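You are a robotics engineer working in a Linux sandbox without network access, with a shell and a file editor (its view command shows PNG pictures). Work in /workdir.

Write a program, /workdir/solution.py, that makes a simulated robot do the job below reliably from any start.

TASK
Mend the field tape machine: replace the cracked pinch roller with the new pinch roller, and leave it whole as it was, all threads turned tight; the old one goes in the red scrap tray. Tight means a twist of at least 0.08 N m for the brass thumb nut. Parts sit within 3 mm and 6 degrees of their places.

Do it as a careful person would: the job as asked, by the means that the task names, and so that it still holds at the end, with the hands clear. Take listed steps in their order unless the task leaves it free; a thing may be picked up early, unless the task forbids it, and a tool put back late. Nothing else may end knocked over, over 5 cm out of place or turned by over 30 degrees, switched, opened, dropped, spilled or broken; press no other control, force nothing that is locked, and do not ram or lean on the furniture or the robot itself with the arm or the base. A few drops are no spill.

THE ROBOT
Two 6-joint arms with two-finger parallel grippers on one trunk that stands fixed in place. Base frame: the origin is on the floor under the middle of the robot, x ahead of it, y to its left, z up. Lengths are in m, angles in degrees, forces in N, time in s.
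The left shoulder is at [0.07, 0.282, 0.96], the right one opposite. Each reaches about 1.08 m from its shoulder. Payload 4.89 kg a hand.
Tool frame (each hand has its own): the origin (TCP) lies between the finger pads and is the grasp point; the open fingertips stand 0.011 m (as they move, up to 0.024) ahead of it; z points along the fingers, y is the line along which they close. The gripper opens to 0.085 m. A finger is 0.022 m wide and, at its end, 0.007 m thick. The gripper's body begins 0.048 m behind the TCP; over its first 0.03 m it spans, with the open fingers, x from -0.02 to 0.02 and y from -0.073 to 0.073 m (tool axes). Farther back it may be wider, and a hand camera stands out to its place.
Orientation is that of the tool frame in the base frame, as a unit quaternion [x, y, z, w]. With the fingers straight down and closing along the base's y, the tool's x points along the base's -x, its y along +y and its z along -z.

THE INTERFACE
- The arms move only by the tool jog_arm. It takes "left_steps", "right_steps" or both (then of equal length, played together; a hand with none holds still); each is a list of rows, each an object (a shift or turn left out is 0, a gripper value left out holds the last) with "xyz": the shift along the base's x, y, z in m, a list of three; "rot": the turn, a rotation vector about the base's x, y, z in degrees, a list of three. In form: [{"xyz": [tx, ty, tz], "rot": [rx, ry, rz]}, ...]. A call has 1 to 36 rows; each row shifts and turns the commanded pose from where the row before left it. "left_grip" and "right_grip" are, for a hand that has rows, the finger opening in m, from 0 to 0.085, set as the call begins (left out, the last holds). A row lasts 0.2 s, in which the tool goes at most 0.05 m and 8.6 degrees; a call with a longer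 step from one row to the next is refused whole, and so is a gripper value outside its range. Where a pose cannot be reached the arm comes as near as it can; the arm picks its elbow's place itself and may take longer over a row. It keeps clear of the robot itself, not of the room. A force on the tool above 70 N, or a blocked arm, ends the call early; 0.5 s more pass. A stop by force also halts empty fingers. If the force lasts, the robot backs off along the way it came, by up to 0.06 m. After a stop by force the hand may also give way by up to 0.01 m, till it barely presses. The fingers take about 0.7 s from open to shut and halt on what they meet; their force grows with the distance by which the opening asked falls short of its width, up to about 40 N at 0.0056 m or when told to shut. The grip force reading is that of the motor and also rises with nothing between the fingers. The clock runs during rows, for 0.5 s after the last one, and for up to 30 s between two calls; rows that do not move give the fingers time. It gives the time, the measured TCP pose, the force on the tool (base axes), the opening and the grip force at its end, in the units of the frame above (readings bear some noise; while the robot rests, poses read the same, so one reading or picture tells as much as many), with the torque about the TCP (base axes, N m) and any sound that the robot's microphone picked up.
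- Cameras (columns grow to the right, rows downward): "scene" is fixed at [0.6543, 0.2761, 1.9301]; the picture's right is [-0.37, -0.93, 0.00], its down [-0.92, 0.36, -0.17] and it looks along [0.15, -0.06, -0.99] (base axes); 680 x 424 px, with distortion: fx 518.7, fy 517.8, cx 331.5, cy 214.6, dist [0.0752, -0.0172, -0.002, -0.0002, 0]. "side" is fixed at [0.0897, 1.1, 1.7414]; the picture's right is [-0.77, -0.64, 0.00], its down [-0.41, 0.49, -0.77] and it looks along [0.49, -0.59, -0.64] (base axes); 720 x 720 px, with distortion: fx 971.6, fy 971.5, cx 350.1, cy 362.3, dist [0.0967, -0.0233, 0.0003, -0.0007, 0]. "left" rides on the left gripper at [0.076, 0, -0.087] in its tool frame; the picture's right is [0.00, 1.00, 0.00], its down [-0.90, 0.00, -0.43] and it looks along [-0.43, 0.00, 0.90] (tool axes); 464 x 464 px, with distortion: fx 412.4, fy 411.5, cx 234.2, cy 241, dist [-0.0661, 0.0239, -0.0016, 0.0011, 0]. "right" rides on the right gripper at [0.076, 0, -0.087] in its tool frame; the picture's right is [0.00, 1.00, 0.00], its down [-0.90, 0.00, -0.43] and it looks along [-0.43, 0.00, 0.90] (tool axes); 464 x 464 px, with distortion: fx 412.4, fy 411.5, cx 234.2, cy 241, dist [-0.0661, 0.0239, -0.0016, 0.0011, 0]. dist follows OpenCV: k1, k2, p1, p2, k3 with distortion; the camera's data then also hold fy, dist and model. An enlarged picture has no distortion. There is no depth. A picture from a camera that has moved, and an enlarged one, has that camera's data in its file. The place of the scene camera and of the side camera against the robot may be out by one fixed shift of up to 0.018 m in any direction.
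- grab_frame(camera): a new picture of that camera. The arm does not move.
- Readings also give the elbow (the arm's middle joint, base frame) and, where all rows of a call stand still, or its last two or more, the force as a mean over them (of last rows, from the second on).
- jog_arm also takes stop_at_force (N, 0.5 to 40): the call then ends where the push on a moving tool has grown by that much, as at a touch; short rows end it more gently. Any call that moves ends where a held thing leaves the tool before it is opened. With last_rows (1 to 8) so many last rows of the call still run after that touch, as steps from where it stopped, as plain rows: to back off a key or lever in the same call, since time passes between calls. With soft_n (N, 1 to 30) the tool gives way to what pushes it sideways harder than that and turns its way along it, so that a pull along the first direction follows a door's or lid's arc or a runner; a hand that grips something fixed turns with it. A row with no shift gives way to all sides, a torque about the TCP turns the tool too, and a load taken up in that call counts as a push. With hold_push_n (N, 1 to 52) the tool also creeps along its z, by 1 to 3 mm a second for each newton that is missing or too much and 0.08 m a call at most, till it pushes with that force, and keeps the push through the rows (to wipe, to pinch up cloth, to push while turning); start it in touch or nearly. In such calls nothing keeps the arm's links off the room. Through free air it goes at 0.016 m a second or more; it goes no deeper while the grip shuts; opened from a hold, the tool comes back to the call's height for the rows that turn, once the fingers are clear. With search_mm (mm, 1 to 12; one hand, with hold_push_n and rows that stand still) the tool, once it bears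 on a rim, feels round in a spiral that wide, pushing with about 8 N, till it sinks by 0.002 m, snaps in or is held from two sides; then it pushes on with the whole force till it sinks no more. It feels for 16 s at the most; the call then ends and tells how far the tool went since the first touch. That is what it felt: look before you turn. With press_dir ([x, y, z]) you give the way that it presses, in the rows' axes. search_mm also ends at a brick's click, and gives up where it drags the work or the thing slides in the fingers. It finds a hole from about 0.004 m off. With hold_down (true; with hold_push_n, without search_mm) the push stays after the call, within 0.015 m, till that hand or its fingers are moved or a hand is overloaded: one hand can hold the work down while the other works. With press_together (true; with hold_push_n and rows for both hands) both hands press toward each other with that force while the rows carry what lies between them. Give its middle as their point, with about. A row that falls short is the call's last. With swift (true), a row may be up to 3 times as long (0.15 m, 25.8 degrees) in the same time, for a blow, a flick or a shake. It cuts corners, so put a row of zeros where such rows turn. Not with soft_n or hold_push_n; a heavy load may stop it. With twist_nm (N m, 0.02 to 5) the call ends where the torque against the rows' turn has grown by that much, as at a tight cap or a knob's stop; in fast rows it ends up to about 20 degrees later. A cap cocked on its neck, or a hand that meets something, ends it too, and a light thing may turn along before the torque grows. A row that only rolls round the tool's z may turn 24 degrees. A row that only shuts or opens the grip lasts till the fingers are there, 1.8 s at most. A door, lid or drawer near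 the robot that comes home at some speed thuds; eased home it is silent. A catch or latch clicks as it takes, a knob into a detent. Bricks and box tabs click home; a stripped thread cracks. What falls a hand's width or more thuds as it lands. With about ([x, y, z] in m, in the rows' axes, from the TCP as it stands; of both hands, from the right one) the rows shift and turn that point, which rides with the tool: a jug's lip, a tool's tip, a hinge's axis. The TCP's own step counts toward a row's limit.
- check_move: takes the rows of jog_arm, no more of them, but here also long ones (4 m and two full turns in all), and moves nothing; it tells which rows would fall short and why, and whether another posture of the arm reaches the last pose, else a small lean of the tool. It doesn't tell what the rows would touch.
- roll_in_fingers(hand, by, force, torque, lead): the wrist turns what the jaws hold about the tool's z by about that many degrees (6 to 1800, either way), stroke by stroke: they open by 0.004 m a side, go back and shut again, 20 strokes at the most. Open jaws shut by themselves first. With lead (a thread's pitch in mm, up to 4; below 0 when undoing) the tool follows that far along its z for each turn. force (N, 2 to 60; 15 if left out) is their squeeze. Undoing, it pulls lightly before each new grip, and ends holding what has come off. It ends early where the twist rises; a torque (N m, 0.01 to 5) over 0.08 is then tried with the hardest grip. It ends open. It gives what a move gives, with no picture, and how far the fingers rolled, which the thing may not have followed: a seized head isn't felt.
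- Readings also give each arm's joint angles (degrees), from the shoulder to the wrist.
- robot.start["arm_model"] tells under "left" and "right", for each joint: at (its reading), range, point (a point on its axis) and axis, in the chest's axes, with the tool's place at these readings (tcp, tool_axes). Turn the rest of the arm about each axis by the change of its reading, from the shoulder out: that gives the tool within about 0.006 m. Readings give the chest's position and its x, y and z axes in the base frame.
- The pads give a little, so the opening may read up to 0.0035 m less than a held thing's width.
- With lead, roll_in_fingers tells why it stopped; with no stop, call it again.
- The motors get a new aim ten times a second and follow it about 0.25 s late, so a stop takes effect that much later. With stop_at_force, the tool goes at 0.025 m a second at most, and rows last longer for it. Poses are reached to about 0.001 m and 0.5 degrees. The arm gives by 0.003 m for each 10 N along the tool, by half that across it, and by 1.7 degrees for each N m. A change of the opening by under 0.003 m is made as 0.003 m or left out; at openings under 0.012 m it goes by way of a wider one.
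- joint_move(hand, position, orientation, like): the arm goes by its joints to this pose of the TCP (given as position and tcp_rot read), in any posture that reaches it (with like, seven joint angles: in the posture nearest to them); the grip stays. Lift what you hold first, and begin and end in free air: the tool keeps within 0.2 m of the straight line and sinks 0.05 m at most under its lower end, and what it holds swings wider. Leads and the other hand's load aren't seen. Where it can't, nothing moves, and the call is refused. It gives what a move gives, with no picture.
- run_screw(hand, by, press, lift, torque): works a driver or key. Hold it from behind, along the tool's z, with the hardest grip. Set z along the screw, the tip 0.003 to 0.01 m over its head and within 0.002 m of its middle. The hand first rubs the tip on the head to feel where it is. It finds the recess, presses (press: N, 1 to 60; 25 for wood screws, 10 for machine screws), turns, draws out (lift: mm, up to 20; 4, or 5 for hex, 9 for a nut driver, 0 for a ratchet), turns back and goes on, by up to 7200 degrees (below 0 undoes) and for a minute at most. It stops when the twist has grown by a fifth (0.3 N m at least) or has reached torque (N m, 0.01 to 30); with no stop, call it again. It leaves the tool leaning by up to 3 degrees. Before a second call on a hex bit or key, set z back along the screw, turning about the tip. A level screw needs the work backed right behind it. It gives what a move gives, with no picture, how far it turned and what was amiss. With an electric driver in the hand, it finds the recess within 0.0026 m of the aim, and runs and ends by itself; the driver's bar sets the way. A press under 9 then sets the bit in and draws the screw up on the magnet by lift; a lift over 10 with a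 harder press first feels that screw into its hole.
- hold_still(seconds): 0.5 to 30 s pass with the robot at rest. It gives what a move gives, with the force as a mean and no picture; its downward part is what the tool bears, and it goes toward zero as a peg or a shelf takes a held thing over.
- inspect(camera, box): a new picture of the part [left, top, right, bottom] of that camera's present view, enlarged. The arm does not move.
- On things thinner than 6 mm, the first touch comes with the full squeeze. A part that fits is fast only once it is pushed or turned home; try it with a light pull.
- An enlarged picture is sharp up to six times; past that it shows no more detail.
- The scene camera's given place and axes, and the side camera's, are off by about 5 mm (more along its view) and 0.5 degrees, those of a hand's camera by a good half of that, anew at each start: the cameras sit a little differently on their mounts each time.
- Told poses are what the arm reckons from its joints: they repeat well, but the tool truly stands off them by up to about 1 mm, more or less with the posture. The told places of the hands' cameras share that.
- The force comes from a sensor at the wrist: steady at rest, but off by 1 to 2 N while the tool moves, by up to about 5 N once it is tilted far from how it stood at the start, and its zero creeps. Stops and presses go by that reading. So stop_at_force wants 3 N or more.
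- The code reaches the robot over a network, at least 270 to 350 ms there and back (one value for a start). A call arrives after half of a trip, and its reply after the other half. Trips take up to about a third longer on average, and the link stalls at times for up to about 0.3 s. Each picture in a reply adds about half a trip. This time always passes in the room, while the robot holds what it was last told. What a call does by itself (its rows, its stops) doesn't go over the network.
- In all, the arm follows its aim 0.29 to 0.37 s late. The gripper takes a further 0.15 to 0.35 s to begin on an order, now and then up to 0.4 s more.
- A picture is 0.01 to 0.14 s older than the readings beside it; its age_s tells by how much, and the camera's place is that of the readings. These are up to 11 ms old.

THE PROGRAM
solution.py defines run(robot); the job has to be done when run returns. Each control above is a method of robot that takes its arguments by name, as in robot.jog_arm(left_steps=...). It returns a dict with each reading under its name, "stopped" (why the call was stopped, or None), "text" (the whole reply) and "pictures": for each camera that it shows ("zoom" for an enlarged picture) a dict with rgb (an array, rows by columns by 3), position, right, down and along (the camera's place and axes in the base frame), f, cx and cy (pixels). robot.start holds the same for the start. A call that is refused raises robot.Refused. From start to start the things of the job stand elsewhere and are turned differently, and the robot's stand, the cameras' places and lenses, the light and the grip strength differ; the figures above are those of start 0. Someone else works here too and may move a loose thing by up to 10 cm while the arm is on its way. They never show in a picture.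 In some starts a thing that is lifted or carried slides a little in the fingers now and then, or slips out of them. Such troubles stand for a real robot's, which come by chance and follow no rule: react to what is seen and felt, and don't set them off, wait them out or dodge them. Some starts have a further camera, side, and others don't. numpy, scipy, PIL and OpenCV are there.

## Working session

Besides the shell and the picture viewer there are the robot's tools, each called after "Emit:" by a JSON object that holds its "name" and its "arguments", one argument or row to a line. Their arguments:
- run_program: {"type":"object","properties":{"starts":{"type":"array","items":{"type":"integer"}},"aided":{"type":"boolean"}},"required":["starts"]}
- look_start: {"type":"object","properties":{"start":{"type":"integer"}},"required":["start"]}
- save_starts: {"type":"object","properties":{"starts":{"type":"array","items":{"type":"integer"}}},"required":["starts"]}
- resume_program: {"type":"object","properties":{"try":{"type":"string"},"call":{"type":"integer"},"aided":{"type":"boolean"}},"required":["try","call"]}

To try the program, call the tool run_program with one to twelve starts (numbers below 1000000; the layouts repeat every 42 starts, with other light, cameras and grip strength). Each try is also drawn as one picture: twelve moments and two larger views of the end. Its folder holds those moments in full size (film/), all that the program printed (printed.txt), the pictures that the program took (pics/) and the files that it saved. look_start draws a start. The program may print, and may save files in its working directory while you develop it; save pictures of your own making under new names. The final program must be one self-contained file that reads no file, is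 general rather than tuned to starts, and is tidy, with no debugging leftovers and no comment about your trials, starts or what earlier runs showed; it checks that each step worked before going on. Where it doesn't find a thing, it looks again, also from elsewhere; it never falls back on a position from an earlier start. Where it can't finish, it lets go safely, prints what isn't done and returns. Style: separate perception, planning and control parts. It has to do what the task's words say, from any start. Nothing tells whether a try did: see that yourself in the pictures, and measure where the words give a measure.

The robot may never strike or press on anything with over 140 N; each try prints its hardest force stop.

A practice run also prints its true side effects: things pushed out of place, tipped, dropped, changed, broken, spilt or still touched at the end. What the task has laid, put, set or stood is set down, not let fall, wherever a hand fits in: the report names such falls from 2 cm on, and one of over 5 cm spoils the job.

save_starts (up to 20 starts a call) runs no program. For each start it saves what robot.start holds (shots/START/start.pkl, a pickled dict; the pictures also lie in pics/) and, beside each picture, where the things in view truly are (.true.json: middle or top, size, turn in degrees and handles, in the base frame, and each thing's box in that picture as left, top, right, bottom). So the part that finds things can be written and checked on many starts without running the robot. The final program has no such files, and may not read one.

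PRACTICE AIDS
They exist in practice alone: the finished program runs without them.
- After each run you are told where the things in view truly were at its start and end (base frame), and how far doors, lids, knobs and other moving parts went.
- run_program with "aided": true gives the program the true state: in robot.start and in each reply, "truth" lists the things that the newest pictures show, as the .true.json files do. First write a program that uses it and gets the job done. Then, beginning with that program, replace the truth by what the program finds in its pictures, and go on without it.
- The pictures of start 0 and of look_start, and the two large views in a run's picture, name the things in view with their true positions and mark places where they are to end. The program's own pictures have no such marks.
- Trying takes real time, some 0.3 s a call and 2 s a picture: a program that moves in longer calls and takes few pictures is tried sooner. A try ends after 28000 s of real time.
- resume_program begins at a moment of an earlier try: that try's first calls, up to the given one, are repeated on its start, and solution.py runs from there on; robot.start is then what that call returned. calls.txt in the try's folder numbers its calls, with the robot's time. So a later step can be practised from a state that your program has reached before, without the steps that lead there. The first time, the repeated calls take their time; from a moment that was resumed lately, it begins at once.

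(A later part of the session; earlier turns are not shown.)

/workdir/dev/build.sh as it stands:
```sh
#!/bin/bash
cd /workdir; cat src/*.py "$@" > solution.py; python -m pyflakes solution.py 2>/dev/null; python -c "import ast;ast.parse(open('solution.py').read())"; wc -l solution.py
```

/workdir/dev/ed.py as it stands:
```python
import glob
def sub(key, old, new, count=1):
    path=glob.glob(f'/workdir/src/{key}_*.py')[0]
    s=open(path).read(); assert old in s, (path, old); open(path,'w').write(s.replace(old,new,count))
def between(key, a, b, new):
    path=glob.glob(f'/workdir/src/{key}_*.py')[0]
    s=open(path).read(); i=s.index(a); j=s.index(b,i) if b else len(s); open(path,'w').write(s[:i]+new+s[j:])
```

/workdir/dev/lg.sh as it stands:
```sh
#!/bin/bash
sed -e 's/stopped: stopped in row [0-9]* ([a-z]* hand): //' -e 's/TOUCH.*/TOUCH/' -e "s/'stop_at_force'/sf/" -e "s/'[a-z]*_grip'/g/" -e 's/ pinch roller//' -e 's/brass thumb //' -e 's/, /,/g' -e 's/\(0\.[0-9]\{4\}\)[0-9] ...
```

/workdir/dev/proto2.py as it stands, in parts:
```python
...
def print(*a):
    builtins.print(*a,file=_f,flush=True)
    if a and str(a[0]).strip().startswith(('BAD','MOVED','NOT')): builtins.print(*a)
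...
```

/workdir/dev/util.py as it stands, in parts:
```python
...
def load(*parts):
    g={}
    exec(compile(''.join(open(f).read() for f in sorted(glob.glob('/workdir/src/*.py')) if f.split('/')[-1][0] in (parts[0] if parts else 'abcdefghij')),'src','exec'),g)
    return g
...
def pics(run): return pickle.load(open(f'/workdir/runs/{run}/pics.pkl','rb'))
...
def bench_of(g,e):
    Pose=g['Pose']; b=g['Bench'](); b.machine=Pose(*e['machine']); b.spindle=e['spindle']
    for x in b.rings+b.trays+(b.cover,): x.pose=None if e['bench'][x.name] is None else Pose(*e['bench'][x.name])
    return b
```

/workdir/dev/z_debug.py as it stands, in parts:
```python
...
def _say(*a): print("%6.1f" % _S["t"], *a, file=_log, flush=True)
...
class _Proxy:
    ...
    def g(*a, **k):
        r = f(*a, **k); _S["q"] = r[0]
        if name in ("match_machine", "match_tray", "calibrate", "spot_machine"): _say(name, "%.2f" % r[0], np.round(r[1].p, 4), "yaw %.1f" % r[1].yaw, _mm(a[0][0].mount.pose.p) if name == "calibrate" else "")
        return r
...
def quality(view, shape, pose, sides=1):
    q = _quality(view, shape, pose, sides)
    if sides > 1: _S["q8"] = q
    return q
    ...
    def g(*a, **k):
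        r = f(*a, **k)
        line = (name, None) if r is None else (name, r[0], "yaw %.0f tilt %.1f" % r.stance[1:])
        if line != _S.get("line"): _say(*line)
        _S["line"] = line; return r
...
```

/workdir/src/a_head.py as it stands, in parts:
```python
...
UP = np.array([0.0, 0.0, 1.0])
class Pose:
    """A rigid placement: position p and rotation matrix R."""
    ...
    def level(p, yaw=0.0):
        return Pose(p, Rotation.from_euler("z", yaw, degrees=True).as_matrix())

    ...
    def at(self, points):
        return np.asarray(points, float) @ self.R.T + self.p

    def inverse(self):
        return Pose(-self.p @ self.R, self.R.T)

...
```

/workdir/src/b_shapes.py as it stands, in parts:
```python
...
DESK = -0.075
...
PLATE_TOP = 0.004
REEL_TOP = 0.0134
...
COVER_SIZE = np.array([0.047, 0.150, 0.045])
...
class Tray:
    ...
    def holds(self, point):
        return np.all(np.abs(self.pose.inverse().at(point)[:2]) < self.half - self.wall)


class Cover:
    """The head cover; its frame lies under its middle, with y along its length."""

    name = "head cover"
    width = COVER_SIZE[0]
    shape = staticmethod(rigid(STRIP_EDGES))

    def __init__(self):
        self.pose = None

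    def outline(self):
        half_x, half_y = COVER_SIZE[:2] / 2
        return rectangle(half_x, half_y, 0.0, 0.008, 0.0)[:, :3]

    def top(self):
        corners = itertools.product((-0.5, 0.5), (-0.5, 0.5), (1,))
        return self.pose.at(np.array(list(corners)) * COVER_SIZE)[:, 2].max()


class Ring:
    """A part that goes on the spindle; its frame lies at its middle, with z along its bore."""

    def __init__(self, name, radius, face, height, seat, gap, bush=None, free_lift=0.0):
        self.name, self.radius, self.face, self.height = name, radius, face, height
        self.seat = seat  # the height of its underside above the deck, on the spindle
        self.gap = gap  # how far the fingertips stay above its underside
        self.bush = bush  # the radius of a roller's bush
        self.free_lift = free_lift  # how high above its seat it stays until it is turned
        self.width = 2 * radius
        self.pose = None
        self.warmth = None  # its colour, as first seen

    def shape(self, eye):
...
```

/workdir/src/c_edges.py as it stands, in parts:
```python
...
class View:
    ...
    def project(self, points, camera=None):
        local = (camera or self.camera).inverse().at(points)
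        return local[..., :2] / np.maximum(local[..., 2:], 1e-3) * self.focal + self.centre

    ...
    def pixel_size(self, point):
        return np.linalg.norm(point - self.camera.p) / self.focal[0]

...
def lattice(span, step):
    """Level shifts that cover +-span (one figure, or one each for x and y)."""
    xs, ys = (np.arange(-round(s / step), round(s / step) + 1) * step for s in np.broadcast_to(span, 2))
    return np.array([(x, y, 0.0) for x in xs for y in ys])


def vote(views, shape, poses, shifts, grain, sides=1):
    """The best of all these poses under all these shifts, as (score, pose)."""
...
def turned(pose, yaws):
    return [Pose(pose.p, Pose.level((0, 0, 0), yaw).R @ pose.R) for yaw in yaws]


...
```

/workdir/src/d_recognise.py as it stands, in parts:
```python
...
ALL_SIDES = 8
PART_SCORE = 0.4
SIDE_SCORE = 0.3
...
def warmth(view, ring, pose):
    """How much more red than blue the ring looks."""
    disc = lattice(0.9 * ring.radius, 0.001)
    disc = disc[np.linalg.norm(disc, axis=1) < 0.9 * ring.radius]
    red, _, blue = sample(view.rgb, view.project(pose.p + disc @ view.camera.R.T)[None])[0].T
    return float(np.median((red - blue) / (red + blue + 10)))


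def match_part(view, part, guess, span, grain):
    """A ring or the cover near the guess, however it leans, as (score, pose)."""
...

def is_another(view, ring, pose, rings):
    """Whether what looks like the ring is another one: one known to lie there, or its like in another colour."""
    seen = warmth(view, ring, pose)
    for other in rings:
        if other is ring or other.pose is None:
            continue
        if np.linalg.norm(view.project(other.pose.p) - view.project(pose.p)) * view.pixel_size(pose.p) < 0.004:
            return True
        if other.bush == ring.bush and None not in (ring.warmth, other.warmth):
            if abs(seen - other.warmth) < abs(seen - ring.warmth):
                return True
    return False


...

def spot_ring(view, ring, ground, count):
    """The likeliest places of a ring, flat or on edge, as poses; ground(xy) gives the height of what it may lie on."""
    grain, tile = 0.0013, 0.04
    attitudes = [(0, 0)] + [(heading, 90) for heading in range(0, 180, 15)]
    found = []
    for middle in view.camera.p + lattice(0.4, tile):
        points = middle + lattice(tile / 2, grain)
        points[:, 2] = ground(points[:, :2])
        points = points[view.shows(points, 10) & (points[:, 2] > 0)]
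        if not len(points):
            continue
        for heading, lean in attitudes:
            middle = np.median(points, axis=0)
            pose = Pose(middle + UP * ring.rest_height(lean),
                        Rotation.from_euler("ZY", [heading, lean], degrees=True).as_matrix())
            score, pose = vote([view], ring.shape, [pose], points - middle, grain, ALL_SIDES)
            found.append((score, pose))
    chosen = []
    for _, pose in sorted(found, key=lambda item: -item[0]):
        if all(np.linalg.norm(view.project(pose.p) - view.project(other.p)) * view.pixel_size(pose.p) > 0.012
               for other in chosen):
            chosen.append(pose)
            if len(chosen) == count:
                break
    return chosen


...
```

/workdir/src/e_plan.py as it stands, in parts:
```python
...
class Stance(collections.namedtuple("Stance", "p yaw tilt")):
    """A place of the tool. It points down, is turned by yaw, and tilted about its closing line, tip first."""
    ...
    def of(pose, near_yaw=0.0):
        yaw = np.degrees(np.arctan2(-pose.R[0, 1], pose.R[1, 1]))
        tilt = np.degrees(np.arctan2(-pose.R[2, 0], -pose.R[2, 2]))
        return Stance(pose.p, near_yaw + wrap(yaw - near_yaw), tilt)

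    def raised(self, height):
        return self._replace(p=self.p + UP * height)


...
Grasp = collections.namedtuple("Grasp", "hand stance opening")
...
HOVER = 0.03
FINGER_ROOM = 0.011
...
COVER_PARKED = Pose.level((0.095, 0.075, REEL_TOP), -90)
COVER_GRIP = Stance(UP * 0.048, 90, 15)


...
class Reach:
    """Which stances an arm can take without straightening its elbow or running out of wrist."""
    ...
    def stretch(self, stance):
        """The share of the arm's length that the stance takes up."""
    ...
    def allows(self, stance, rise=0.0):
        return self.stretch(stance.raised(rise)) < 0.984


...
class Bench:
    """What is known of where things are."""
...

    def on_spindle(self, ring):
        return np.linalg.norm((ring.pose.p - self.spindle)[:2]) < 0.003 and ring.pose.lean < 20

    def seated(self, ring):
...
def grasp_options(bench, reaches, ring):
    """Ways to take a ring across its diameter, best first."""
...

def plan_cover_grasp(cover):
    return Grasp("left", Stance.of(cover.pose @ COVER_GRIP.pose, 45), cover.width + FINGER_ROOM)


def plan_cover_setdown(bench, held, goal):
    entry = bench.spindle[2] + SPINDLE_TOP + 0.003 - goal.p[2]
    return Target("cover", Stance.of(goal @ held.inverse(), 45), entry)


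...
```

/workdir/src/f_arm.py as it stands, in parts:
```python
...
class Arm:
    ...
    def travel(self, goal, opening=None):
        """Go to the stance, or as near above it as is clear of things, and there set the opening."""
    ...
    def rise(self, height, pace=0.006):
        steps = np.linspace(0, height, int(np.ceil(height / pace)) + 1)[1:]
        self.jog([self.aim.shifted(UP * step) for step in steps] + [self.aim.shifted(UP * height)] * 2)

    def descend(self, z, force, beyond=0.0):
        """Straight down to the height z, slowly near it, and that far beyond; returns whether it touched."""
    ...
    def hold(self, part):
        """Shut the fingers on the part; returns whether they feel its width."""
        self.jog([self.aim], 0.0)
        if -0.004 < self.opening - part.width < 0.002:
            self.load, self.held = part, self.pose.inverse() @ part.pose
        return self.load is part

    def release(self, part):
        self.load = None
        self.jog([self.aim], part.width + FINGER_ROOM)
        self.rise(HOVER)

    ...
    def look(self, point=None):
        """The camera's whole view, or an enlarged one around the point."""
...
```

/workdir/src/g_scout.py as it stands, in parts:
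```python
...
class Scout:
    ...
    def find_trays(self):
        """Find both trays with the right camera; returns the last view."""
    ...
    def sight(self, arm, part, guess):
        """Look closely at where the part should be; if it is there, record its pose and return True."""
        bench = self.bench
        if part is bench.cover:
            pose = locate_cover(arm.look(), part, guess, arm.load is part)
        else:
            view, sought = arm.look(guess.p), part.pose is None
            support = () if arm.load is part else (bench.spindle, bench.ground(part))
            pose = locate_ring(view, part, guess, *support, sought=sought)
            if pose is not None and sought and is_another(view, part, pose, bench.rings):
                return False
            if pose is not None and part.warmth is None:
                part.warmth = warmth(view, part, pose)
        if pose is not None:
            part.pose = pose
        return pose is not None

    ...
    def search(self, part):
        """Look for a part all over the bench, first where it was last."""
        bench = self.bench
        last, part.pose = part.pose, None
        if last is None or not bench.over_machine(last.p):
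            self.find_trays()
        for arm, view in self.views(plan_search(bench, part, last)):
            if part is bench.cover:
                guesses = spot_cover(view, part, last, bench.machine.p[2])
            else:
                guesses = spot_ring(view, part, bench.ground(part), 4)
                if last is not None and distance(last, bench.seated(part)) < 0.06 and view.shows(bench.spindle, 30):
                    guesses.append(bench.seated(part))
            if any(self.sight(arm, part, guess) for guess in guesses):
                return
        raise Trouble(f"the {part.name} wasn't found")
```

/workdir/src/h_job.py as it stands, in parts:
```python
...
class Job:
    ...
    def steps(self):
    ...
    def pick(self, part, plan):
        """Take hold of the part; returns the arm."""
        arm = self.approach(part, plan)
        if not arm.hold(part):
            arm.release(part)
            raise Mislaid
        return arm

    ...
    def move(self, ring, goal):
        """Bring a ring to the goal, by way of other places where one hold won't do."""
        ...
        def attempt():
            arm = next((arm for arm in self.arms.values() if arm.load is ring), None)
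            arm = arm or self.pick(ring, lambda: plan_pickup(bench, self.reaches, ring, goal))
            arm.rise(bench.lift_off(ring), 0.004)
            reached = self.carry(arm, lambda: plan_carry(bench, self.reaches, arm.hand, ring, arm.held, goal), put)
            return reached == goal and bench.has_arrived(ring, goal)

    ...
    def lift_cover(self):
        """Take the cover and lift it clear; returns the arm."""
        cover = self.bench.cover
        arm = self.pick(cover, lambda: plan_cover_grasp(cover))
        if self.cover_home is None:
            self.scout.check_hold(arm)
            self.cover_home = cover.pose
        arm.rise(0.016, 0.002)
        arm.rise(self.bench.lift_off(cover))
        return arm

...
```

```bash
cd /workdir && python - <<'E'
import sys; sys.path.insert(0,'dev')
from ed import *
between('d','def is_another(','def spot_ring(','''def lies_on(view, pose, other):
    """How far apart the picture shows two poses."""
    return np.linalg.norm(view.project(other.p) - view.project(pose.p)) * view.pixel_size(pose.p)


def is_another(view, ring, pose, bench):
    """Whether what looks like the ring is another one: one known to lie there, or the roller of the other colour."""
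    others = [other.pose for other in bench.rings if other.pose is not None and not bench.at_spindle(pose)]
    if any(apparent_gap(view, pose, other) < 0.004 for other in others):
        return True
    if ring.bush is None or bench.new.warmth is None:
        return False
    return (warmth(view, ring, pose) < bench.new.warmth + 0.1) != (ring is bench.new)


def locate_cover(view, cover, guess, least_side):
    """The pose of the cover near the guess, or None. Its worst side has to score least_side."""
    _, pose = vote([view], cover.shape, turned(guess, range(-8, 9, 2)), lattice(0.02, 0.002), 0.003)
    score, pose = match_part(view, cover, pose, 0.004, 0.002)
    return pose if score > PART_SCORE and quality(view, cover.shape, pose, ALL_SIDES) > least_side else None


'''.replace('def lies_on(','def apparent_gap('))
between('d','    chosen = []\n',None,'''    return best_apart(view, found, count)


def spot_cover(view, cover, last, deck):
    """The likeliest pose of the upright cover around its last one."""
    found = []
    for z, shift in itertools.product((REEL_TOP, 0.0, 0.025, DESK), lattice(0.09, 0.09)):
        poses = turned(Pose.level(np.append(last.p[:2], deck + z) + shift, last.yaw), range(-90, 90, 3))
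        found.append(vote([view], cover.shape, poses, lattice(0.045, 0.004), 0.005, ALL_SIDES))
    fits = [match_part(view, cover, pose, 0.004, 0.002)[1] for pose in best_apart(view, found, 6)]
    return max(fits, key=lambda pose: quality(view, cover.shape, pose, ALL_SIDES))


def best_apart(view, found, count):
    """Of (score, pose) pairs, so many of the best poses that lie apart in the picture."""
    chosen = []
    for _, pose in sorted(found, key=lambda item: -item[0]):
        if len(chosen) < count and all(apparent_gap(view, pose, other) > 0.012 for other in chosen):
            chosen.append(pose)
    return chosen
''')
sub('g','''            pose = locate_cover(arm.look(), part, guess, arm.load is part)
        else:
            view, sought = arm.look(guess.p), part.pose is None
''','''            least_side = -1 if arm.load is part else 2 * SIDE_SCORE if sought else SIDE_SCORE
            pose = locate_cover(arm.look(), part, guess, least_side)
        else:
            view = arm.look(guess.p)
''')
sub('g','''return True."""
        bench = self.bench
''','''return True."""
        bench, sought = self.bench, part.pose is None
''')
sub('g','is_another(view, part, pose, bench.rings)','is_another(view, part, pose, bench)')
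sub('g','guesses = spot_cover(view, part, last, bench.machine.p[2])','guesses = [spot_cover(view, part, last, bench.machine.p[2])]')
sub('e','''    def on_spindle(self, ring):
        return np.linalg.norm((ring.pose.p - self.spindle)[:2]) < 0.003 and ring.pose.lean < 20
''','''    def at_spindle(self, pose):
        return np.linalg.norm((pose.p - self.spindle)[:2]) < 0.003 and pose.lean < 20

    def on_spindle(self, ring):
        return self.at_spindle(ring.pose)
''')
sub('b','''    width = COVER_SIZE[0]
''','''    width = COVER_SIZE[0]
    play = 0.009  # how much wider it may feel between the fingers when it leans
''')
sub('b','''with z along its bore."""

''','''with z along its bore."""

    play = 0.002

''')
sub('f','self.opening - part.width < 0.002:','self.opening - part.width < part.play:')
between('e','def plan_cover_grasp(','def plan_cover_setdown(','''def plan_cover_grasp(reach, cover):
    """A grasp across the cover's width, at its middle or else where the arm reaches it; None if there is none."""
    for tilt, along in itertools.product((15, 25, 0), (0, -0.02, 0.02, -0.04, 0.04)):
        grip = Stance(np.array([0, along, COVER_SIZE[2] + 0.003]), 90, tilt)
        stance = Stance.of(cover.pose @ grip.pose, 45)
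        if reach.allows(stance, HOVER):
            return Grasp("left", stance, cover.width + FINGER_ROOM + cover.play * (cover.pose.lean > 4))
    return None


''')
sub('e','COVER_GRIP = Stance(UP * 0.048, 90, 15)\n','')
sub('h','plan_cover_grasp(cover))','plan_cover_grasp(self.reaches["left"], cover))')
sub('h','''            return reached == goal and''','''            if reached == "scrap tray":
                self.scout.find_trays()
            return reached == goal and''')
E
cat > dev/t17.py <<'E'
sys_path=__import__('sys').path.insert(0,'/workdir/dev')
from util import *
import time,sys,os
G=load("abcdefgh"); globals().update(G)
for run in sys.argv[1:]:
    P=pics(run); o=[]
    for i,e in enumerate(P):
        if i+1>=len(P) or P[i+1].get('part')!='head cover' or e.get('part') or e['bench']['head cover'] is not None: continue
        v=view(G,e); b=bench_of(G,e); t=e['truth']['head cover']; t0=time.time()
        p=spot_cover(v,b.cover,Pose.level(np.array(t['centre'])+[.02,.03,0],t['yaw']+110),b.machine.p[2])
        print(run,i,np.round((p.at(UP*.0225)-t['centre'])*1000,1),'%.2f'%quality(v,b.cover.shape,p,8),'%.1fs'%(time.time()-t0))
E
python dev/t17.py 018_start19 018_start15 018_start16; python - <<'E'
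import sys; sys.path.insert(0,'/workdir/dev')
from util import *
G=load('abcdefgh'); globals().update(G)
s=pickle.load(open('/workdir/shots/19/start.pkl','rb')); R=Reach(s['arm_model']['left'],s['chest position'])
for X in (.711,.861):
  for Y in (.105,.305):
    c=Cover(); m=Pose((X,Y,.83))
    for p in (m,m@COVER_PARKED):
        c.pose=p; g=plan_cover_grasp(R,c); print(X,Y,np.round(p.inverse().at(g.stance.p),3),round(g.stance.yaw),round(g.stance.tilt),round(R.stretch(g.stance.raised(.06)),3))
E
```

```text
018_start19 12 [-6.7 -1.1 10.1] 0.84 7.1s
018_start19 15 [ 0.9  0.  -0. ] 0.98 7.4s
018_start19 18 [-5.3  4.1 12. ] 0.93 7.0s
018_start19 21 [ 1.1  0.2 -0.2] 0.98 6.9s
018_start15 58 [ 2.2 -1.1 -4.5] 0.98 6.8s
018_start16 69 [ 2.  -1.  -3.9] 0.97 7.1s
0.711 0.105 [0.    0.    0.048] 90 15 0.83
0.711 0.105 [0.    0.    0.048] 0 15 0.792
0.711 0.305 [0.    0.    0.048] 90 15 0.735
0.711 0.305 [0.    0.    0.048] 0 15 0.745
0.861 0.105 [0.    0.    0.048] 90 15 0.987
0.861 0.105 [0.    0.    0.048] 0 15 0.962
0.861 0.305 [0.    0.    0.048] 90 15 0.907
0.861 0.305 [0.    0.    0.048] 0 15 0.923
```

```bash
cd /workdir && cat > dev/z_edge.py <<'E'
_route = route
def route(bench, reaches, ring, goal):
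    r = _route(bench, reaches, ring, goal)
    return [x for x in r if x[0].name == "spare tray"] if goal == "spare tray" else r
_arr = Bench.has_arrived
Bench.has_arrived = lambda s, ring, goal: s.spare.holds(ring.pose.p) if goal == "spare tray" else _arr(s, ring, goal)
def _on_edge(job, ring, rng):
    b = job.bench
    if not b.spare.holds(ring.pose.p): job.move(ring, "spare tray")
    where = rng.choice(["tray", "reel", "deck", "desk", "plate"])
    hand = "right" if where == "tray" else "left"
    global tilt_suits
    keep = tilt_suits; tilt_suits = lambda h, t: True
    def plan():
        o = [g for g in grasp_options(b, job.reaches, ring) if g.hand == hand]
        return max(o, key=lambda g: g.stance.tilt)
    arm = job.pick(ring, plan); tilt_suits = keep
    arm.rise(0.03); t0 = arm.stance.tilt
    spot = {"tray": ring.pose.p - 0.03 * UP, "reel": b.machine.at((0.075, -0.11, REEL_TOP)), "deck": b.machine.at((-0.01, -0.09, 0)), "desk": b.machine.at((-0.085, -0.1, DESK)), "plate": b.machine.at((-0.01, -0.008, PLATE_TOP))}[where]
    for yaw in rng.permutation([-60, -30, 0, 30, 60] if where != "desk" else [90]).tolist() + [90, -90]:
        st = Stance(np.zeros(3), yaw, t0 - 76)
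        st = st._replace(p=spot + UP * (ring.radius + 0.004) - st.pose.at(arm.held.p))
        if arm.reach.allows(st, 0.02): break
    else:
        _say("unreachable", where); st = arm.stance.raised(-0.03)
    arm.travel(st.raised(0.02)); arm.descend(st.p[2], 4); arm.release(ring)
    _say("DROP edge", ring.name, where, "yaw", yaw, "t0 %.0f" % t0)
    job.scout.search(ring)
def _pick_steps(job, steps):
    rng = np.random.default_rng(int(1e4 * abs(job.robot.start["right_position"][0]) + 1e6 * abs(job.robot.start["left_position"][1]))); b = job.bench
    e = lambda r: ("edge " + r.name, lambda: _on_edge(job, r, rng))
    return steps[:7] + [e(b.old)] + steps[7:8] + [e(b.new)] + steps[8:9] + [e(b.collar)] + steps[9:10] + [e(b.nut)] + steps[10:]
E
dev/build.sh dev/z_debug.py dev/z_edge.py
```

```text
1654 solution.py
```

Emit:
{"name": "run_program", "arguments": {
  "starts": [20,22,23,24,26,27],
  "aided": true
}}

```text
start 20: the program ran to its end; ended at 577 s after 168 calls; force stops 0; side effects: none; picture: runs/019_start20/film.png
truly, at the start (base frame, m): new pinch roller middle [0.771, -0.027, 0.768], turned -163.0 degrees; head cover middle [0.711, 0.205, 0.853], turned -90.0 degrees; red scrap tray top [0.765, -0.21, 0.759], turned -90.0 degrees; tape machine leaflet middle [0.752, 0.595, 0.888], turned -86.0 degrees; field tape machine middle [0.769, 0.205, 0.811], turned -90.0 degrees; tape eraser erase button middle [0.928, 0.42, 0.83], slid to -0.0 (shut 0.0, open 0.004); red scrap tray middle [0.765, -0.21, 0.767], turned -90.0 degrees; spare roller tray middle [0.766, -0.059, 0.761], turned -94.0 degrees; cassette middle [0.92, 0.24, 0.761], turned -94.0 degrees; tape eraser middle [0.98, 0.42, 0.791], turned -90.0 degrees
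truly, at the end (base frame, m): new pinch roller middle [0.712, -0.048, 0.768], turned -154.0 degrees; roller collar middle [0.697, 0.218, 0.838], turned -90.0 degrees; brass thumb nut middle [0.697, 0.258, 0.839], turned -170.0 degrees; head cover middle [0.806, 0.28, 0.866], turned 180.0 degrees; cracked pinch roller middle [0.764, -0.208, 0.766], turned -91.0 degrees; red scrap tray top [0.765, -0.21, 0.759], turned -90.0 degrees; spare roller tray middle [0.766, -0.059, 0.761], turned -94.0 degrees; block battery middle [0.91, 0.028, 0.779], turned -85.0 degrees; battery tester test button middle [0.924, -0.081, 0.79], slid to -0.0 (shut 0.0, open 0.004); red scrap tray middle [0.765, -0.21, 0.767], turned -90.0 degrees; battery tester middle [0.95, -0.055, 0.778], turned -90.0 degrees; block battery middle [0.955, 0.028, 0.779], turned -86.0 degrees; jack plug middle [0.929, -0.145, 0.762], turned 88.0 degrees; cassette middle [0.92, 0.125, 0.761], turned -86.0 degrees; field tape machine middle [0.769, 0.205, 0.811], turned -90.0 degrees; block battery middle [1.0, 0.028, 0.779], turned -87.0 degrees
truly, parts that move: tape eraser erase button slides from 0 (shut) to 4 (open) mm: -0 at the start, -0 to -0 on the way, -0 at the end; battery tester test button slides from 0 (shut) to 4 (open) mm: -0 at the start, -0 to -0 on the way, -0 at the end; mixer synth fader slides from 0 (shut) to 75 (open) mm: -0 at the start, -0 to -0 on the way, -0 at the end; mixer drums fader slides from 0 (shut) to 75 (open) mm: -0 at the start, -0 to -0 on the way, -0 at the end; mixer tape fader slides from 0 (shut) to 75 (open) mm: -0 at the start, -0 to -0 on the way, -0 at the end; lead tester test button slides from 0 (shut) to 4 (open) mm: -0 at the start, -0 to -0 on the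 way, -0 at the end
The cracked pinch roller is not where it should be; looking for it.
Traceback (most recent call last):
  File "solution.py", line 1619, in run
    try: _run(_Proxy(robot))
         ~~~~^^^^^^^^^^^^^^^
  File "solution.py", line 1532, in run
    to_do[0][1]()
    ~~~~~~~~~~~^^
  File "solution.py", line 1611, in g
    def g(): _say("==", n); f()
                            ~^^
  File "solution.py", line 1653, in <lambda>
    e = lambda r: ("edge " + r.name, lambda: _on_edge(job, r, rng))
                                             ~~~~~~~~^^^^^^^^^^^^^
  File "solution.py", line 1639, in _on_edge
    arm = job.pick(ring, plan); tilt_suits = keep
  File "solution.py", line 1356, in pick
    arm = self.approach(part, plan)
  File "solution.py", line 1352, in approach
    raise Mislaid
<run_path>.Mislaid

t 576.8 pictures 49 real 697

start 22: the program ran to its end; ended at 859 s after 259 calls; force stops 0; side effects: none; picture: runs/019_start22/film.png
truly, at the start (base frame, m): new pinch roller middle [0.949, -0.162, 0.768], turned -68.0 degrees; head cover middle [0.861, 0.155, 0.853], turned -90.0 degrees; red scrap tray top [0.915, -0.26, 0.759], turned -90.0 degrees
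truly, at the end (base frame, m): new pinch roller middle [0.949, -0.162, 0.768], turned -68.0 degrees; roller collar middle [0.846, 0.167, 0.838], turned -90.0 degrees; brass thumb nut middle [0.846, 0.207, 0.839], turned -170.0 degrees; head cover middle [0.955, 0.231, 0.866], turned -180.0 degrees; cracked pinch roller middle [0.783, 0.062, 0.767], turned 0.0 degrees; red scrap tray top [0.915, -0.26, 0.759], turned -90.0 degrees
truly, parts that move: tape eraser erase button slides from 0 (shut) to 4 (open) mm: -0 at the start, -0 to -0 on the way, -0 at the end; battery tester test button slides from 0 (shut) to 4 (open) mm: -0 at the start, -0 to -0 on the way, -0 at the end; mixer synth fader slides from 0 (shut) to 75 (open) mm: -0 at the start, -0 to -0 on the way, -0 at the end; mixer drums fader slides from 0 (shut) to 75 (open) mm: -0 at the start, -0 to -0 on the way, -0 at the end; mixer tape fader slides from 0 (shut) to 75 (open) mm: -0 at the start, -0 to -0 on the way, -0 at the end
The cracked pinch roller is not where it should be; looking for it.
The cracked pinch roller is not where it should be; looking for it.
The cracked pinch roller is not where it should be; looking for it.
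The cracked pinch roller is not where it should be; looking for it.
The cracked pinch roller is not where it should be; looking for it.
The cracked pinch roller is not where it should be; looking for it.
The cracked pinch roller is not where it should be; looking for it.
The cracked pinch roller is not where it should be; looking for it.
Stopped because the cracked pinch roller didn't get to the scrap tray. Not done: put the cracked roller in the scrap tray, edge new pinch roller, fit the new roller, edge roller collar, fit the collar, edge brass thumb nut, fit the thumb nut, tighten the thumb nut, put the cover back.
t 859.2 pictures 117 real 1009

start 23: the program ran to its end; ended at 485 s after 119 calls; force stops 0; side effects: none; picture: runs/019_start23/film.png
truly, at the start (base frame, m): new pinch roller middle [0.808, -0.154, 0.768], turned 16.0 degrees; head cover middle [0.811, 0.155, 0.853], turned -90.0 degrees; red scrap tray top [0.865, -0.26, 0.759], turned -90.0 degrees; tape machine leaflet middle [0.862, 0.545, 0.888], turned -91.0 degrees; field tape machine middle [0.869, 0.155, 0.811], turned -90.0 degrees
truly, at the end (base frame, m): new pinch roller middle [0.808, -0.154, 0.768], turned 16.0 degrees; roller collar middle [0.798, 0.167, 0.838], turned -90.0 degrees; brass thumb nut middle [0.798, 0.207, 0.839], turned -171.0 degrees; head cover middle [0.906, 0.231, 0.866], turned -180.0 degrees; cracked pinch roller middle [0.886, 0.048, 0.855], turned 0.0 degrees; red scrap tray top [0.865, -0.26, 0.759], turned -90.0 degrees
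truly, parts that move: tape eraser erase button slides from 0 (shut) to 4 (open) mm: -0 at the start, -0 to -0 on the way, -0 at the end; battery tester test button slides from 0 (shut) to 4 (open) mm: -0 at the start, -0 to -0 on the way, -0 at the end; mixer synth fader slides from 0 (shut) to 75 (open) mm: -0 at the start, -0 to -0 on the way, -0 at the end; mixer drums fader slides from 0 (shut) to 75 (open) mm: -0 at the start, -0 to -0 on the way, -0 at the end; mixer tape fader slides from 0 (shut) to 75 (open) mm: -0 at the start, -0 to -0 on the way, -0 at the end
Stopped because the left arm can't get where it has to go. Not done: edge cracked pinch roller, put the cracked roller in the scrap tray, edge new pinch roller, fit the new roller, edge roller collar, fit the collar, edge brass thumb nut, fit the thumb nut, tighten the thumb nut, put the cover back.
t 484.5 pictures 31 real 588

start 24: the program ran to its end; ended at 1109 s after 373 calls; force stops 0; side effects: none; picture: runs/019_start24/film.png
truly, at the start (base frame, m): new pinch roller middle [0.879, -0.072, 0.768], turned -26.0 degrees; head cover middle [0.761, 0.155, 0.853], turned -90.0 degrees; red scrap tray top [0.815, -0.26, 0.759], turned -90.0 degrees; field tape machine middle [0.819, 0.155, 0.811], turned -90.0 degrees
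truly, at the end (base frame, m): new pinch roller middle [0.755, 0.147, 0.846], turned -58.0 degrees; roller collar middle [0.745, 0.169, 0.838], turned -90.0 degrees; brass thumb nut middle [0.746, 0.206, 0.839], turned -172.0 degrees; head cover middle [0.856, 0.229, 0.866], turned 180.0 degrees; cracked pinch roller middle [0.81, -0.259, 0.766], turned -120.0 degrees; red scrap tray top [0.815, -0.26, 0.759], turned -90.0 degrees; tape machine leaflet middle [0.815, 0.55, 0.888], turned -88.0 degrees; plectrum middle [0.754, -0.529, 0.76], turned -142.0 degrees; pick dish middle [0.77, -0.53, 0.765], turned 0.0 degrees; field tape machine middle [0.819, 0.155, 0.811], turned -90.0 degrees
truly, parts that move: tape eraser erase button slides from 0 (shut) to 4 (open) mm: -0 at the start, -0 to -0 on the way, -0 at the end; battery tester test button slides from 0 (shut) to 4 (open) mm: -0 at the start, -0 to -0 on the way, -0 at the end; mixer synth fader slides from 0 (shut) to 75 (open) mm: -0 at the start, -0 to -0 on the way, -0 at the end; mixer drums fader slides from 0 (shut) to 75 (open) mm: -0 at the start, -0 to -0 on the way, -0 at the end; mixer tape fader slides from 0 (shut) to 75 (open) mm: -0 at the start, -0 to -0 on the way, -0 at the end; lead tester test button slides from 0 (shut) to 4 (open) mm: -0 at the start, -0 to -0 on the way, -0 at the end
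The cracked pinch roller is not where it should be; looking for it.
The new pinch roller is not where it should be; looking for it.
The new pinch roller is not where it should be; looking for it.
The new pinch roller is not where it should be; looking for it.
The new pinch roller is not where it should be; looking for it.
The new pinch roller is not where it should be; looking for it.
The new pinch roller is not where it should be; looking for it.
The new pinch roller is not where it should be; looking for it.
The new pinch roller is not where it should be; looking for it.
Stopped because the new pinch roller didn't get to the spindle. Not done: fit the new roller, edge roller collar, fit the collar, edge brass thumb nut, fit the thumb nut, tighten the thumb nut, put the cover back.
t 1108.8 pictures 180 real 1228

start 26: the program ran to its end; ended at 838 s after 277 calls; force stops 0; side effects: none; picture: runs/019_start26/film.png
truly, at the start (base frame, m): new pinch roller middle [0.873, -0.019, 0.768], turned 79.0 degrees; head cover middle [0.811, 0.305, 0.853], turned -90.0 degrees; red scrap tray top [0.865, -0.11, 0.759], turned -90.0 degrees; red scrap tray middle [0.865, -0.11, 0.767], turned -90.0 degrees; spare roller tray middle [0.857, 0.027, 0.761], turned -89.0 degrees; plectrum middle [0.804, -0.379, 0.76], turned -142.0 degrees; pick dish middle [0.82, -0.38, 0.765], turned 0.0 degrees
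truly, at the end (base frame, m): new pinch roller middle [0.802, 0.294, 0.846], turned 29.0 degrees; roller collar middle [0.797, 0.317, 0.838], turned -90.0 degrees; brass thumb nut middle [0.796, 0.357, 0.839], turned -145.0 degrees; head cover middle [0.906, 0.38, 0.866], turned -180.0 degrees; cracked pinch roller middle [0.865, -0.106, 0.766], turned -32.0 degrees; red scrap tray top [0.865, -0.11, 0.759], turned -90.0 degrees; field tape machine middle [0.869, 0.305, 0.811], turned -90.0 degrees
truly, parts that move: tape eraser erase button slides from 0 (shut) to 4 (open) mm: -0 at the start, -0 to -0 on the way, -0 at the end; battery tester test button slides from 0 (shut) to 4 (open) mm: -0 at the start, -0 to -0 on the way, -0 at the end; mixer synth fader slides from 0 (shut) to 75 (open) mm: -0 at the start, -0 to -0 on the way, -0 at the end; mixer drums fader slides from 0 (shut) to 75 (open) mm: -0 at the start, -0 to -0 on the way, -0 at the end; mixer tape fader slides from 0 (shut) to 75 (open) mm: -0 at the start, -0 to -0 on the way, -0 at the end; lead tester test button slides from 0 (shut) to 4 (open) mm: -0 at the start, -0 to -0 on the way, -0 at the end
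The new pinch roller is not where it should be; looking for it.
The new pinch roller is not where it should be; looking for it.
The new pinch roller is not where it should be; looking for it.
The new pinch roller is not where it should be; looking for it.
The new pinch roller is not where it should be; looking for it.
The new pinch roller is not where it should be; looking for it.
The new pinch roller is not where it should be; looking for it.
The new pinch roller is not where it should be; looking for it.
Stopped because the new pinch roller didn't get to the spindle. Not done: fit the new roller, edge roller collar, fit the collar, edge brass thumb nut, fit the thumb nut, tighten the thumb nut, put the cover back.
t 837.8 pictures 125 real 990

start 27: the program ran to its end; ended at 1534 s after 495 calls; force stops 0; side effects: none; picture: runs/019_start27/film.png
truly, at the start (base frame, m): new pinch roller middle [0.829, -0.156, 0.768], turned 111.0 degrees; head cover middle [0.711, 0.155, 0.853], turned -90.0 degrees; red scrap tray top [0.765, -0.26, 0.759], turned -90.0 degrees; field tape machine middle [0.769, 0.155, 0.811], turned -90.0 degrees; tape machine leaflet middle [0.764, 0.565, 0.888], turned -90.0 degrees; tape eraser erase button middle [0.928, 0.37, 0.83], slid to -0.0 (shut 0.0, open 0.004); red scrap tray middle [0.765, -0.26, 0.767], turned -90.0 degrees
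truly, at the end (base frame, m): 
truly, parts that move: tape eraser erase button slides from 0 (shut) to 4 (open) mm: -0 at the start, -0 to -0 on the way, -0 at the end; battery tester test button slides from 0 (shut) to 4 (open) mm: -0 at the start, -0 to -0 on the way, -0 at the end; mixer synth fader slides from 0 (shut) to 75 (open) mm: -0 at the start, -0 to -0 on the way, -0 at the end; mixer drums fader slides from 0 (shut) to 75 (open) mm: -0 at the start, -0 to -0 on the way, -0 at the end; mixer tape fader slides from 0 (shut) to 75 (open) mm: -0 at the start, -0 to -0 on the way, -0 at the end; lead tester test button slides from 0 (shut) to 4 (open) mm: -0 at the start, -0 to -0 on the way, -0 at the end
The head cover is not where it should be; looking for it.
The brass thumb nut is not where it should be; looking for it.
The brass thumb nut is not where it should be; looking for it.
The new pinch roller is fitted, the machine is whole and the cracked roller is in the scrap tray.
t 1533.8 pictures 164 real 1659
```

```bash
cd /workdir && cat > dev/lg2.sh <<'E'
#!/bin/bash
/workdir/dev/lg.sh $1 400 | grep -v "match_tray\|jog_ {g: 0.0[1-9]" | sed -e 's/guess/g/' -e 's/ lean/ L/' -e 's/ F \[[^]]*\]//' -e 's/stopped in row [0-9]* ([a-z]* hand): //' -e 's/jog_ //' | cut -c1-${2:-135}
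E
chmod +x dev/lg2.sh; for s in 20 22; do echo == $s; dev/lg2.sh 019_start$s | sed -n '/DROP edge/,$p' | head -34; done; echo == 23; dev/lg2.sh 019_start23 | tail -7
```

```text
== 20
 459.2 DROP edge cracked tray yaw -60 t0 40
 472.0 sight #33 r cracked  q 0.93/0.91 MISSED g [48.8,-232.8,-48.0] truly [-5.3,-238.4,-56.8] 90
 472.0 sight #34 r cracked  q 0.77/0.63 OK g [-5.5,-238.0,-56.5] shift [0.7,-0.6,0.0] L 90.0 err [0.5,-0.2,0.3] tilt 90
 472.0 == put the cracked roller in the scrap tray
 472.0 plan_pickup right yaw -60 tilt 20.0
 483.3 sight #35 r cracked  q 0.70/-9.00 OK g [-4.8,-238.6,-56.5] shift [-0.2,-0.7,0.0] L 90.0 err [0.3,-0.8,0.3] tilt 90
 483.3 plan_pickup right yaw -60 tilt -20.0
 490.5   r {sf: 7} [0.7083,-0.0375,0.7926] op 0.0364
 492.0   r {g: 0.0} [0.7083,-0.0375,0.7927] op 0.0248
 493.9 sight #36 r cracked held q 0.66/-9.00 OK g [-5.1,-239.2,-44.4] shift [0.1,0.4,0.7] L 89.7 err [0.3,-0.5,1.0] tilt 90
 493.9 plan_carry spare tray yaw 0 tilt 40.0
 498.8 sight #37 r cracked held q 0.65/-9.00 OK g [-12.3,-237.5,-47.0] shift [0.7,-0.1,-0.2] L 30.4 err [-0.3,-0.2,0.6] tilt 30
 504.3   r {sf: 4} [0.685,-0.0329,0.7869] op 0.0248 TOUCH
 508.1 sight #38 r cracked  q 0.33/-9.00 MISSED g [-11.5,-238.2,-56.3] truly [-16.3,-238.4,-61.8] 0
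 523.0 sight #41 r cracked  q 0.91/0.86 MISSED g [48.4,-233.2,-48.0] truly [-16.3,-238.4,-61.8] 0
 523.0 sight #42 r cracked  q 0.79/0.63 OK g [-16.3,-237.1,-62.0] shift [0.2,-0.4,0.0] L 0.0 err [0.3,0.9,-0.2] tilt 0
 523.0 plan_pickup right yaw 0 tilt 0.0
 533.8 sight #43 r cracked  q 0.79/-9.00 OK g [-16.0,-237.5,-62.0] shift [0.3,-0.6,0.0] L 0.0 err [0.6,0.3,-0.2] tilt 0
 540.5   r {sf: 7} [0.695,-0.0323,0.7885] op 0.036
 542.0   r {g: 0.0} [0.695,-0.0323,0.7887] op 0.0248
 543.9 sight #44 r cracked held q 0.77/-9.00 OK g [-15.8,-237.9,-50.6] shift [0.0,0.5,0.3] L 0.5 err [0.5,0.0,0.5] tilt 0
 543.9 plan_carry scrap tray yaw 0 tilt 0.6
 548.4 sight #45 r cracked held q 0.74/-9.00 OK g [53.6,-413.8,-38.2] shift [-0.0,-0.0,0.0] L 0.3 err [0.9,-0.4,0.6] tilt 0
 553.7   r {sf: 4} [0.7642,-0.2085,0.7868] op 0.0248 TOUCH
 557.5 sight #46 r cracked  q 0.73/-9.00 OK g [53.7,-413.7,-63.5] shift [0.2,0.1,-0.5] L 0.0 err [1.2,-0.2,-0.2] tilt 0
 563.0 == edge new
 576.8 sight #48 l new  q 0.11/-9.00 MISSED g [60.5,-232.5,-62.0] truly [0.7,-253.4,-61.8] 0
== 22
 473.7 DROP edge cracked desk yaw 90 t0 40
 498.6 sight #33 l cracked  q 0.67/0.04 MISSED g [-78.2,-93.1,-62.5] truly [-78.1,-93.6,-62.5] 90
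 498.6 sight #34 l cracked  q 0.13/0.05 MISSED g [205.7,-178.3,-62.5] truly [-78.1,-93.6,-62.5] 90
 498.6 sight #35 l cracked  q 0.33/0.24 MISSED g [-17.4,16.5,24.5] truly [-78.1,-93.6,-62.5] 90
 498.6 sight #36 l cracked  q 0.24/0.11 MISSED g [187.8,-63.5,-68.0] truly [-78.1,-93.6,-62.5] 90
 516.2 sight #38 r cracked  q 0.46/0.31 OK g [82.0,-317.0,-42.5] shift [5.4,-1.1,-4.0] L 88.2 err [165.5,-224.5,16.0] tilt 90
 516.2 == put the cracked roller in the scrap tray
 516.2 plan_pickup right yaw -15 tilt 25.0
 527.1 sight #39 r cracked  q 0.41/-9.00 OK g [87.3,-318.1,-46.5] shift [4.5,-0.7,-4.1] L 83.1 err [170.0,-225.2,11.8] tilt 90
 527.1 plan_pickup None
 542.4 sight #42 r cracked  q 0.88/0.77 MISSED g [78.1,-318.2,-48.0] truly [-78.1,-93.6,-62.5] 90
 542.4 sight #43 r cracked  q 0.28/0.07 MISSED g [195.5,-347.8,-62.5] truly [-78.1,-93.6,-62.5] 90
 542.4 sight #44 r cracked  q 0.28/0.05 MISSED g [201.7,-208.6,-62.5] truly [-78.1,-93.6,-62.5] 90
 542.4 sight #45 r cracked  q 0.21/0.01 MISSED g [195.5,-403.4,-62.5] truly [-78.1,-93.6,-62.5] 90
 553.1 sight #47 r cracked  q 0.45/0.24 MISSED g [82.5,-317.3,-42.5] truly [-78.1,-93.6,-62.5] 90
 553.1 sight #48 r cracked  q 0.31/-0.18 MISSED g [-21.9,-226.9,-56.5] truly [-78.1,-93.6,-62.5] 90
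 553.1 sight #49 r cracked  q 0.13/0.06 MISSED g [103.3,-181.7,-62.5] truly [-78.1,-93.6,-62.5] 90
 553.1 sight #50 r cracked  q 0.07/0.02 MISSED g [-29.7,-263.0,-56.5] truly [-78.1,-93.6,-62.5] 90
 569.7 sight #52 l cracked  q 0.68/0.55 OK g [-78.0,-93.8,-62.5] shift [-1.5,0.9,9.2] L 89.9 err [-1.3,0.8,9.2] tilt 90
 569.7 plan_pickup right yaw -90 tilt -20.0
 589.2 sight #53 r cracked  q 0.59/-9.00 OK g [-79.5,-92.9,-53.2] shift [1.7,0.1,-4.2] L 89.1 err [0.4,0.8,5.0] tilt 90
 589.2 plan_pickup None
 612.2 sight #56 l cracked  q 0.65/-0.01 MISSED g [-77.3,-93.4,-62.5] truly [-78.1,-93.6,-62.5] 90
 612.2 sight #57 l cracked  q 0.22/0.03 MISSED g [-17.8,4.8,24.5] truly [-78.1,-93.6,-62.5] 90
 612.2 sight #58 l cracked  q 0.23/0.08 MISSED g [188.7,-66.4,-68.0] truly [-78.1,-93.6,-62.5] 90
 612.2 sight #59 l cracked  q 0.16/0.02 MISSED g [206.6,-179.9,-62.5] truly [-78.1,-93.6,-62.5] 90
 629.6 sight #61 r cracked  q 0.86/0.76 MISSED g [76.2,-315.7,-48.0] truly [-78.1,-93.6,-62.5] 90
 629.6 sight #62 r cracked  q 0.31/-0.24 MISSED g [-15.2,-390.5,-62.5] truly [-78.1,-93.6,-62.5] 90
 629.6 sight #63 r cracked  q 0.22/0.10 MISSED g [87.9,-318.3,-42.5] truly [-78.1,-93.6,-62.5] 90
 629.6 sight #64 r cracked  q 0.29/-0.13 MISSED g [80.1,-328.4,-56.5] truly [-78.1,-93.6,-62.5] 90
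 646.2 sight #66 l cracked  q 0.77/0.69 OK g [-77.3,-93.8,-62.5] shift [-2.2,0.8,9.2] L 89.4 err [-1.4,0.6,9.2] tilt 90
 646.2 plan_pickup right yaw -90 tilt -15.0
 664.9 sight #67 r cracked  q 0.61/-9.00 OK g [-79.5,-93.0,-53.3] shift [1.5,-1.0,-9.2] L 90.0 err [0.1,-0.4,-0.0] tilt 90
 664.9 plan_pickup None
== 23
 456.9   l {sf: 7} [0.7723,-0.1033,0.7893] op 0.0356
 458.6   l {g: 0.0} [0.7723,-0.1033,0.7894] op 0.0249
 469.4   l {sf: 4} [0.8849,0.0616,0.8738] op 0.0249
 473.7 DROP edge cracked reel yaw 90 t0 40
 476.5   l {} [0.8618,0.0545,0.9204] op 0.0356 left hand out of reach,approached as far as the arm can: row 8 (row 8: joint 3 at its en
 478.2   l {} [0.8578,0.0545,0.9218] op 0.0356 left hand out of reach,approached as far as the arm can: row 3 (row 3: joint 3 at its en
 479.9   l {} [0.8534,0.0548,0.9233] op 0.0356 left hand out of reach,approached as far as the arm can: row 3 (row 3: joint 3 at its en
```

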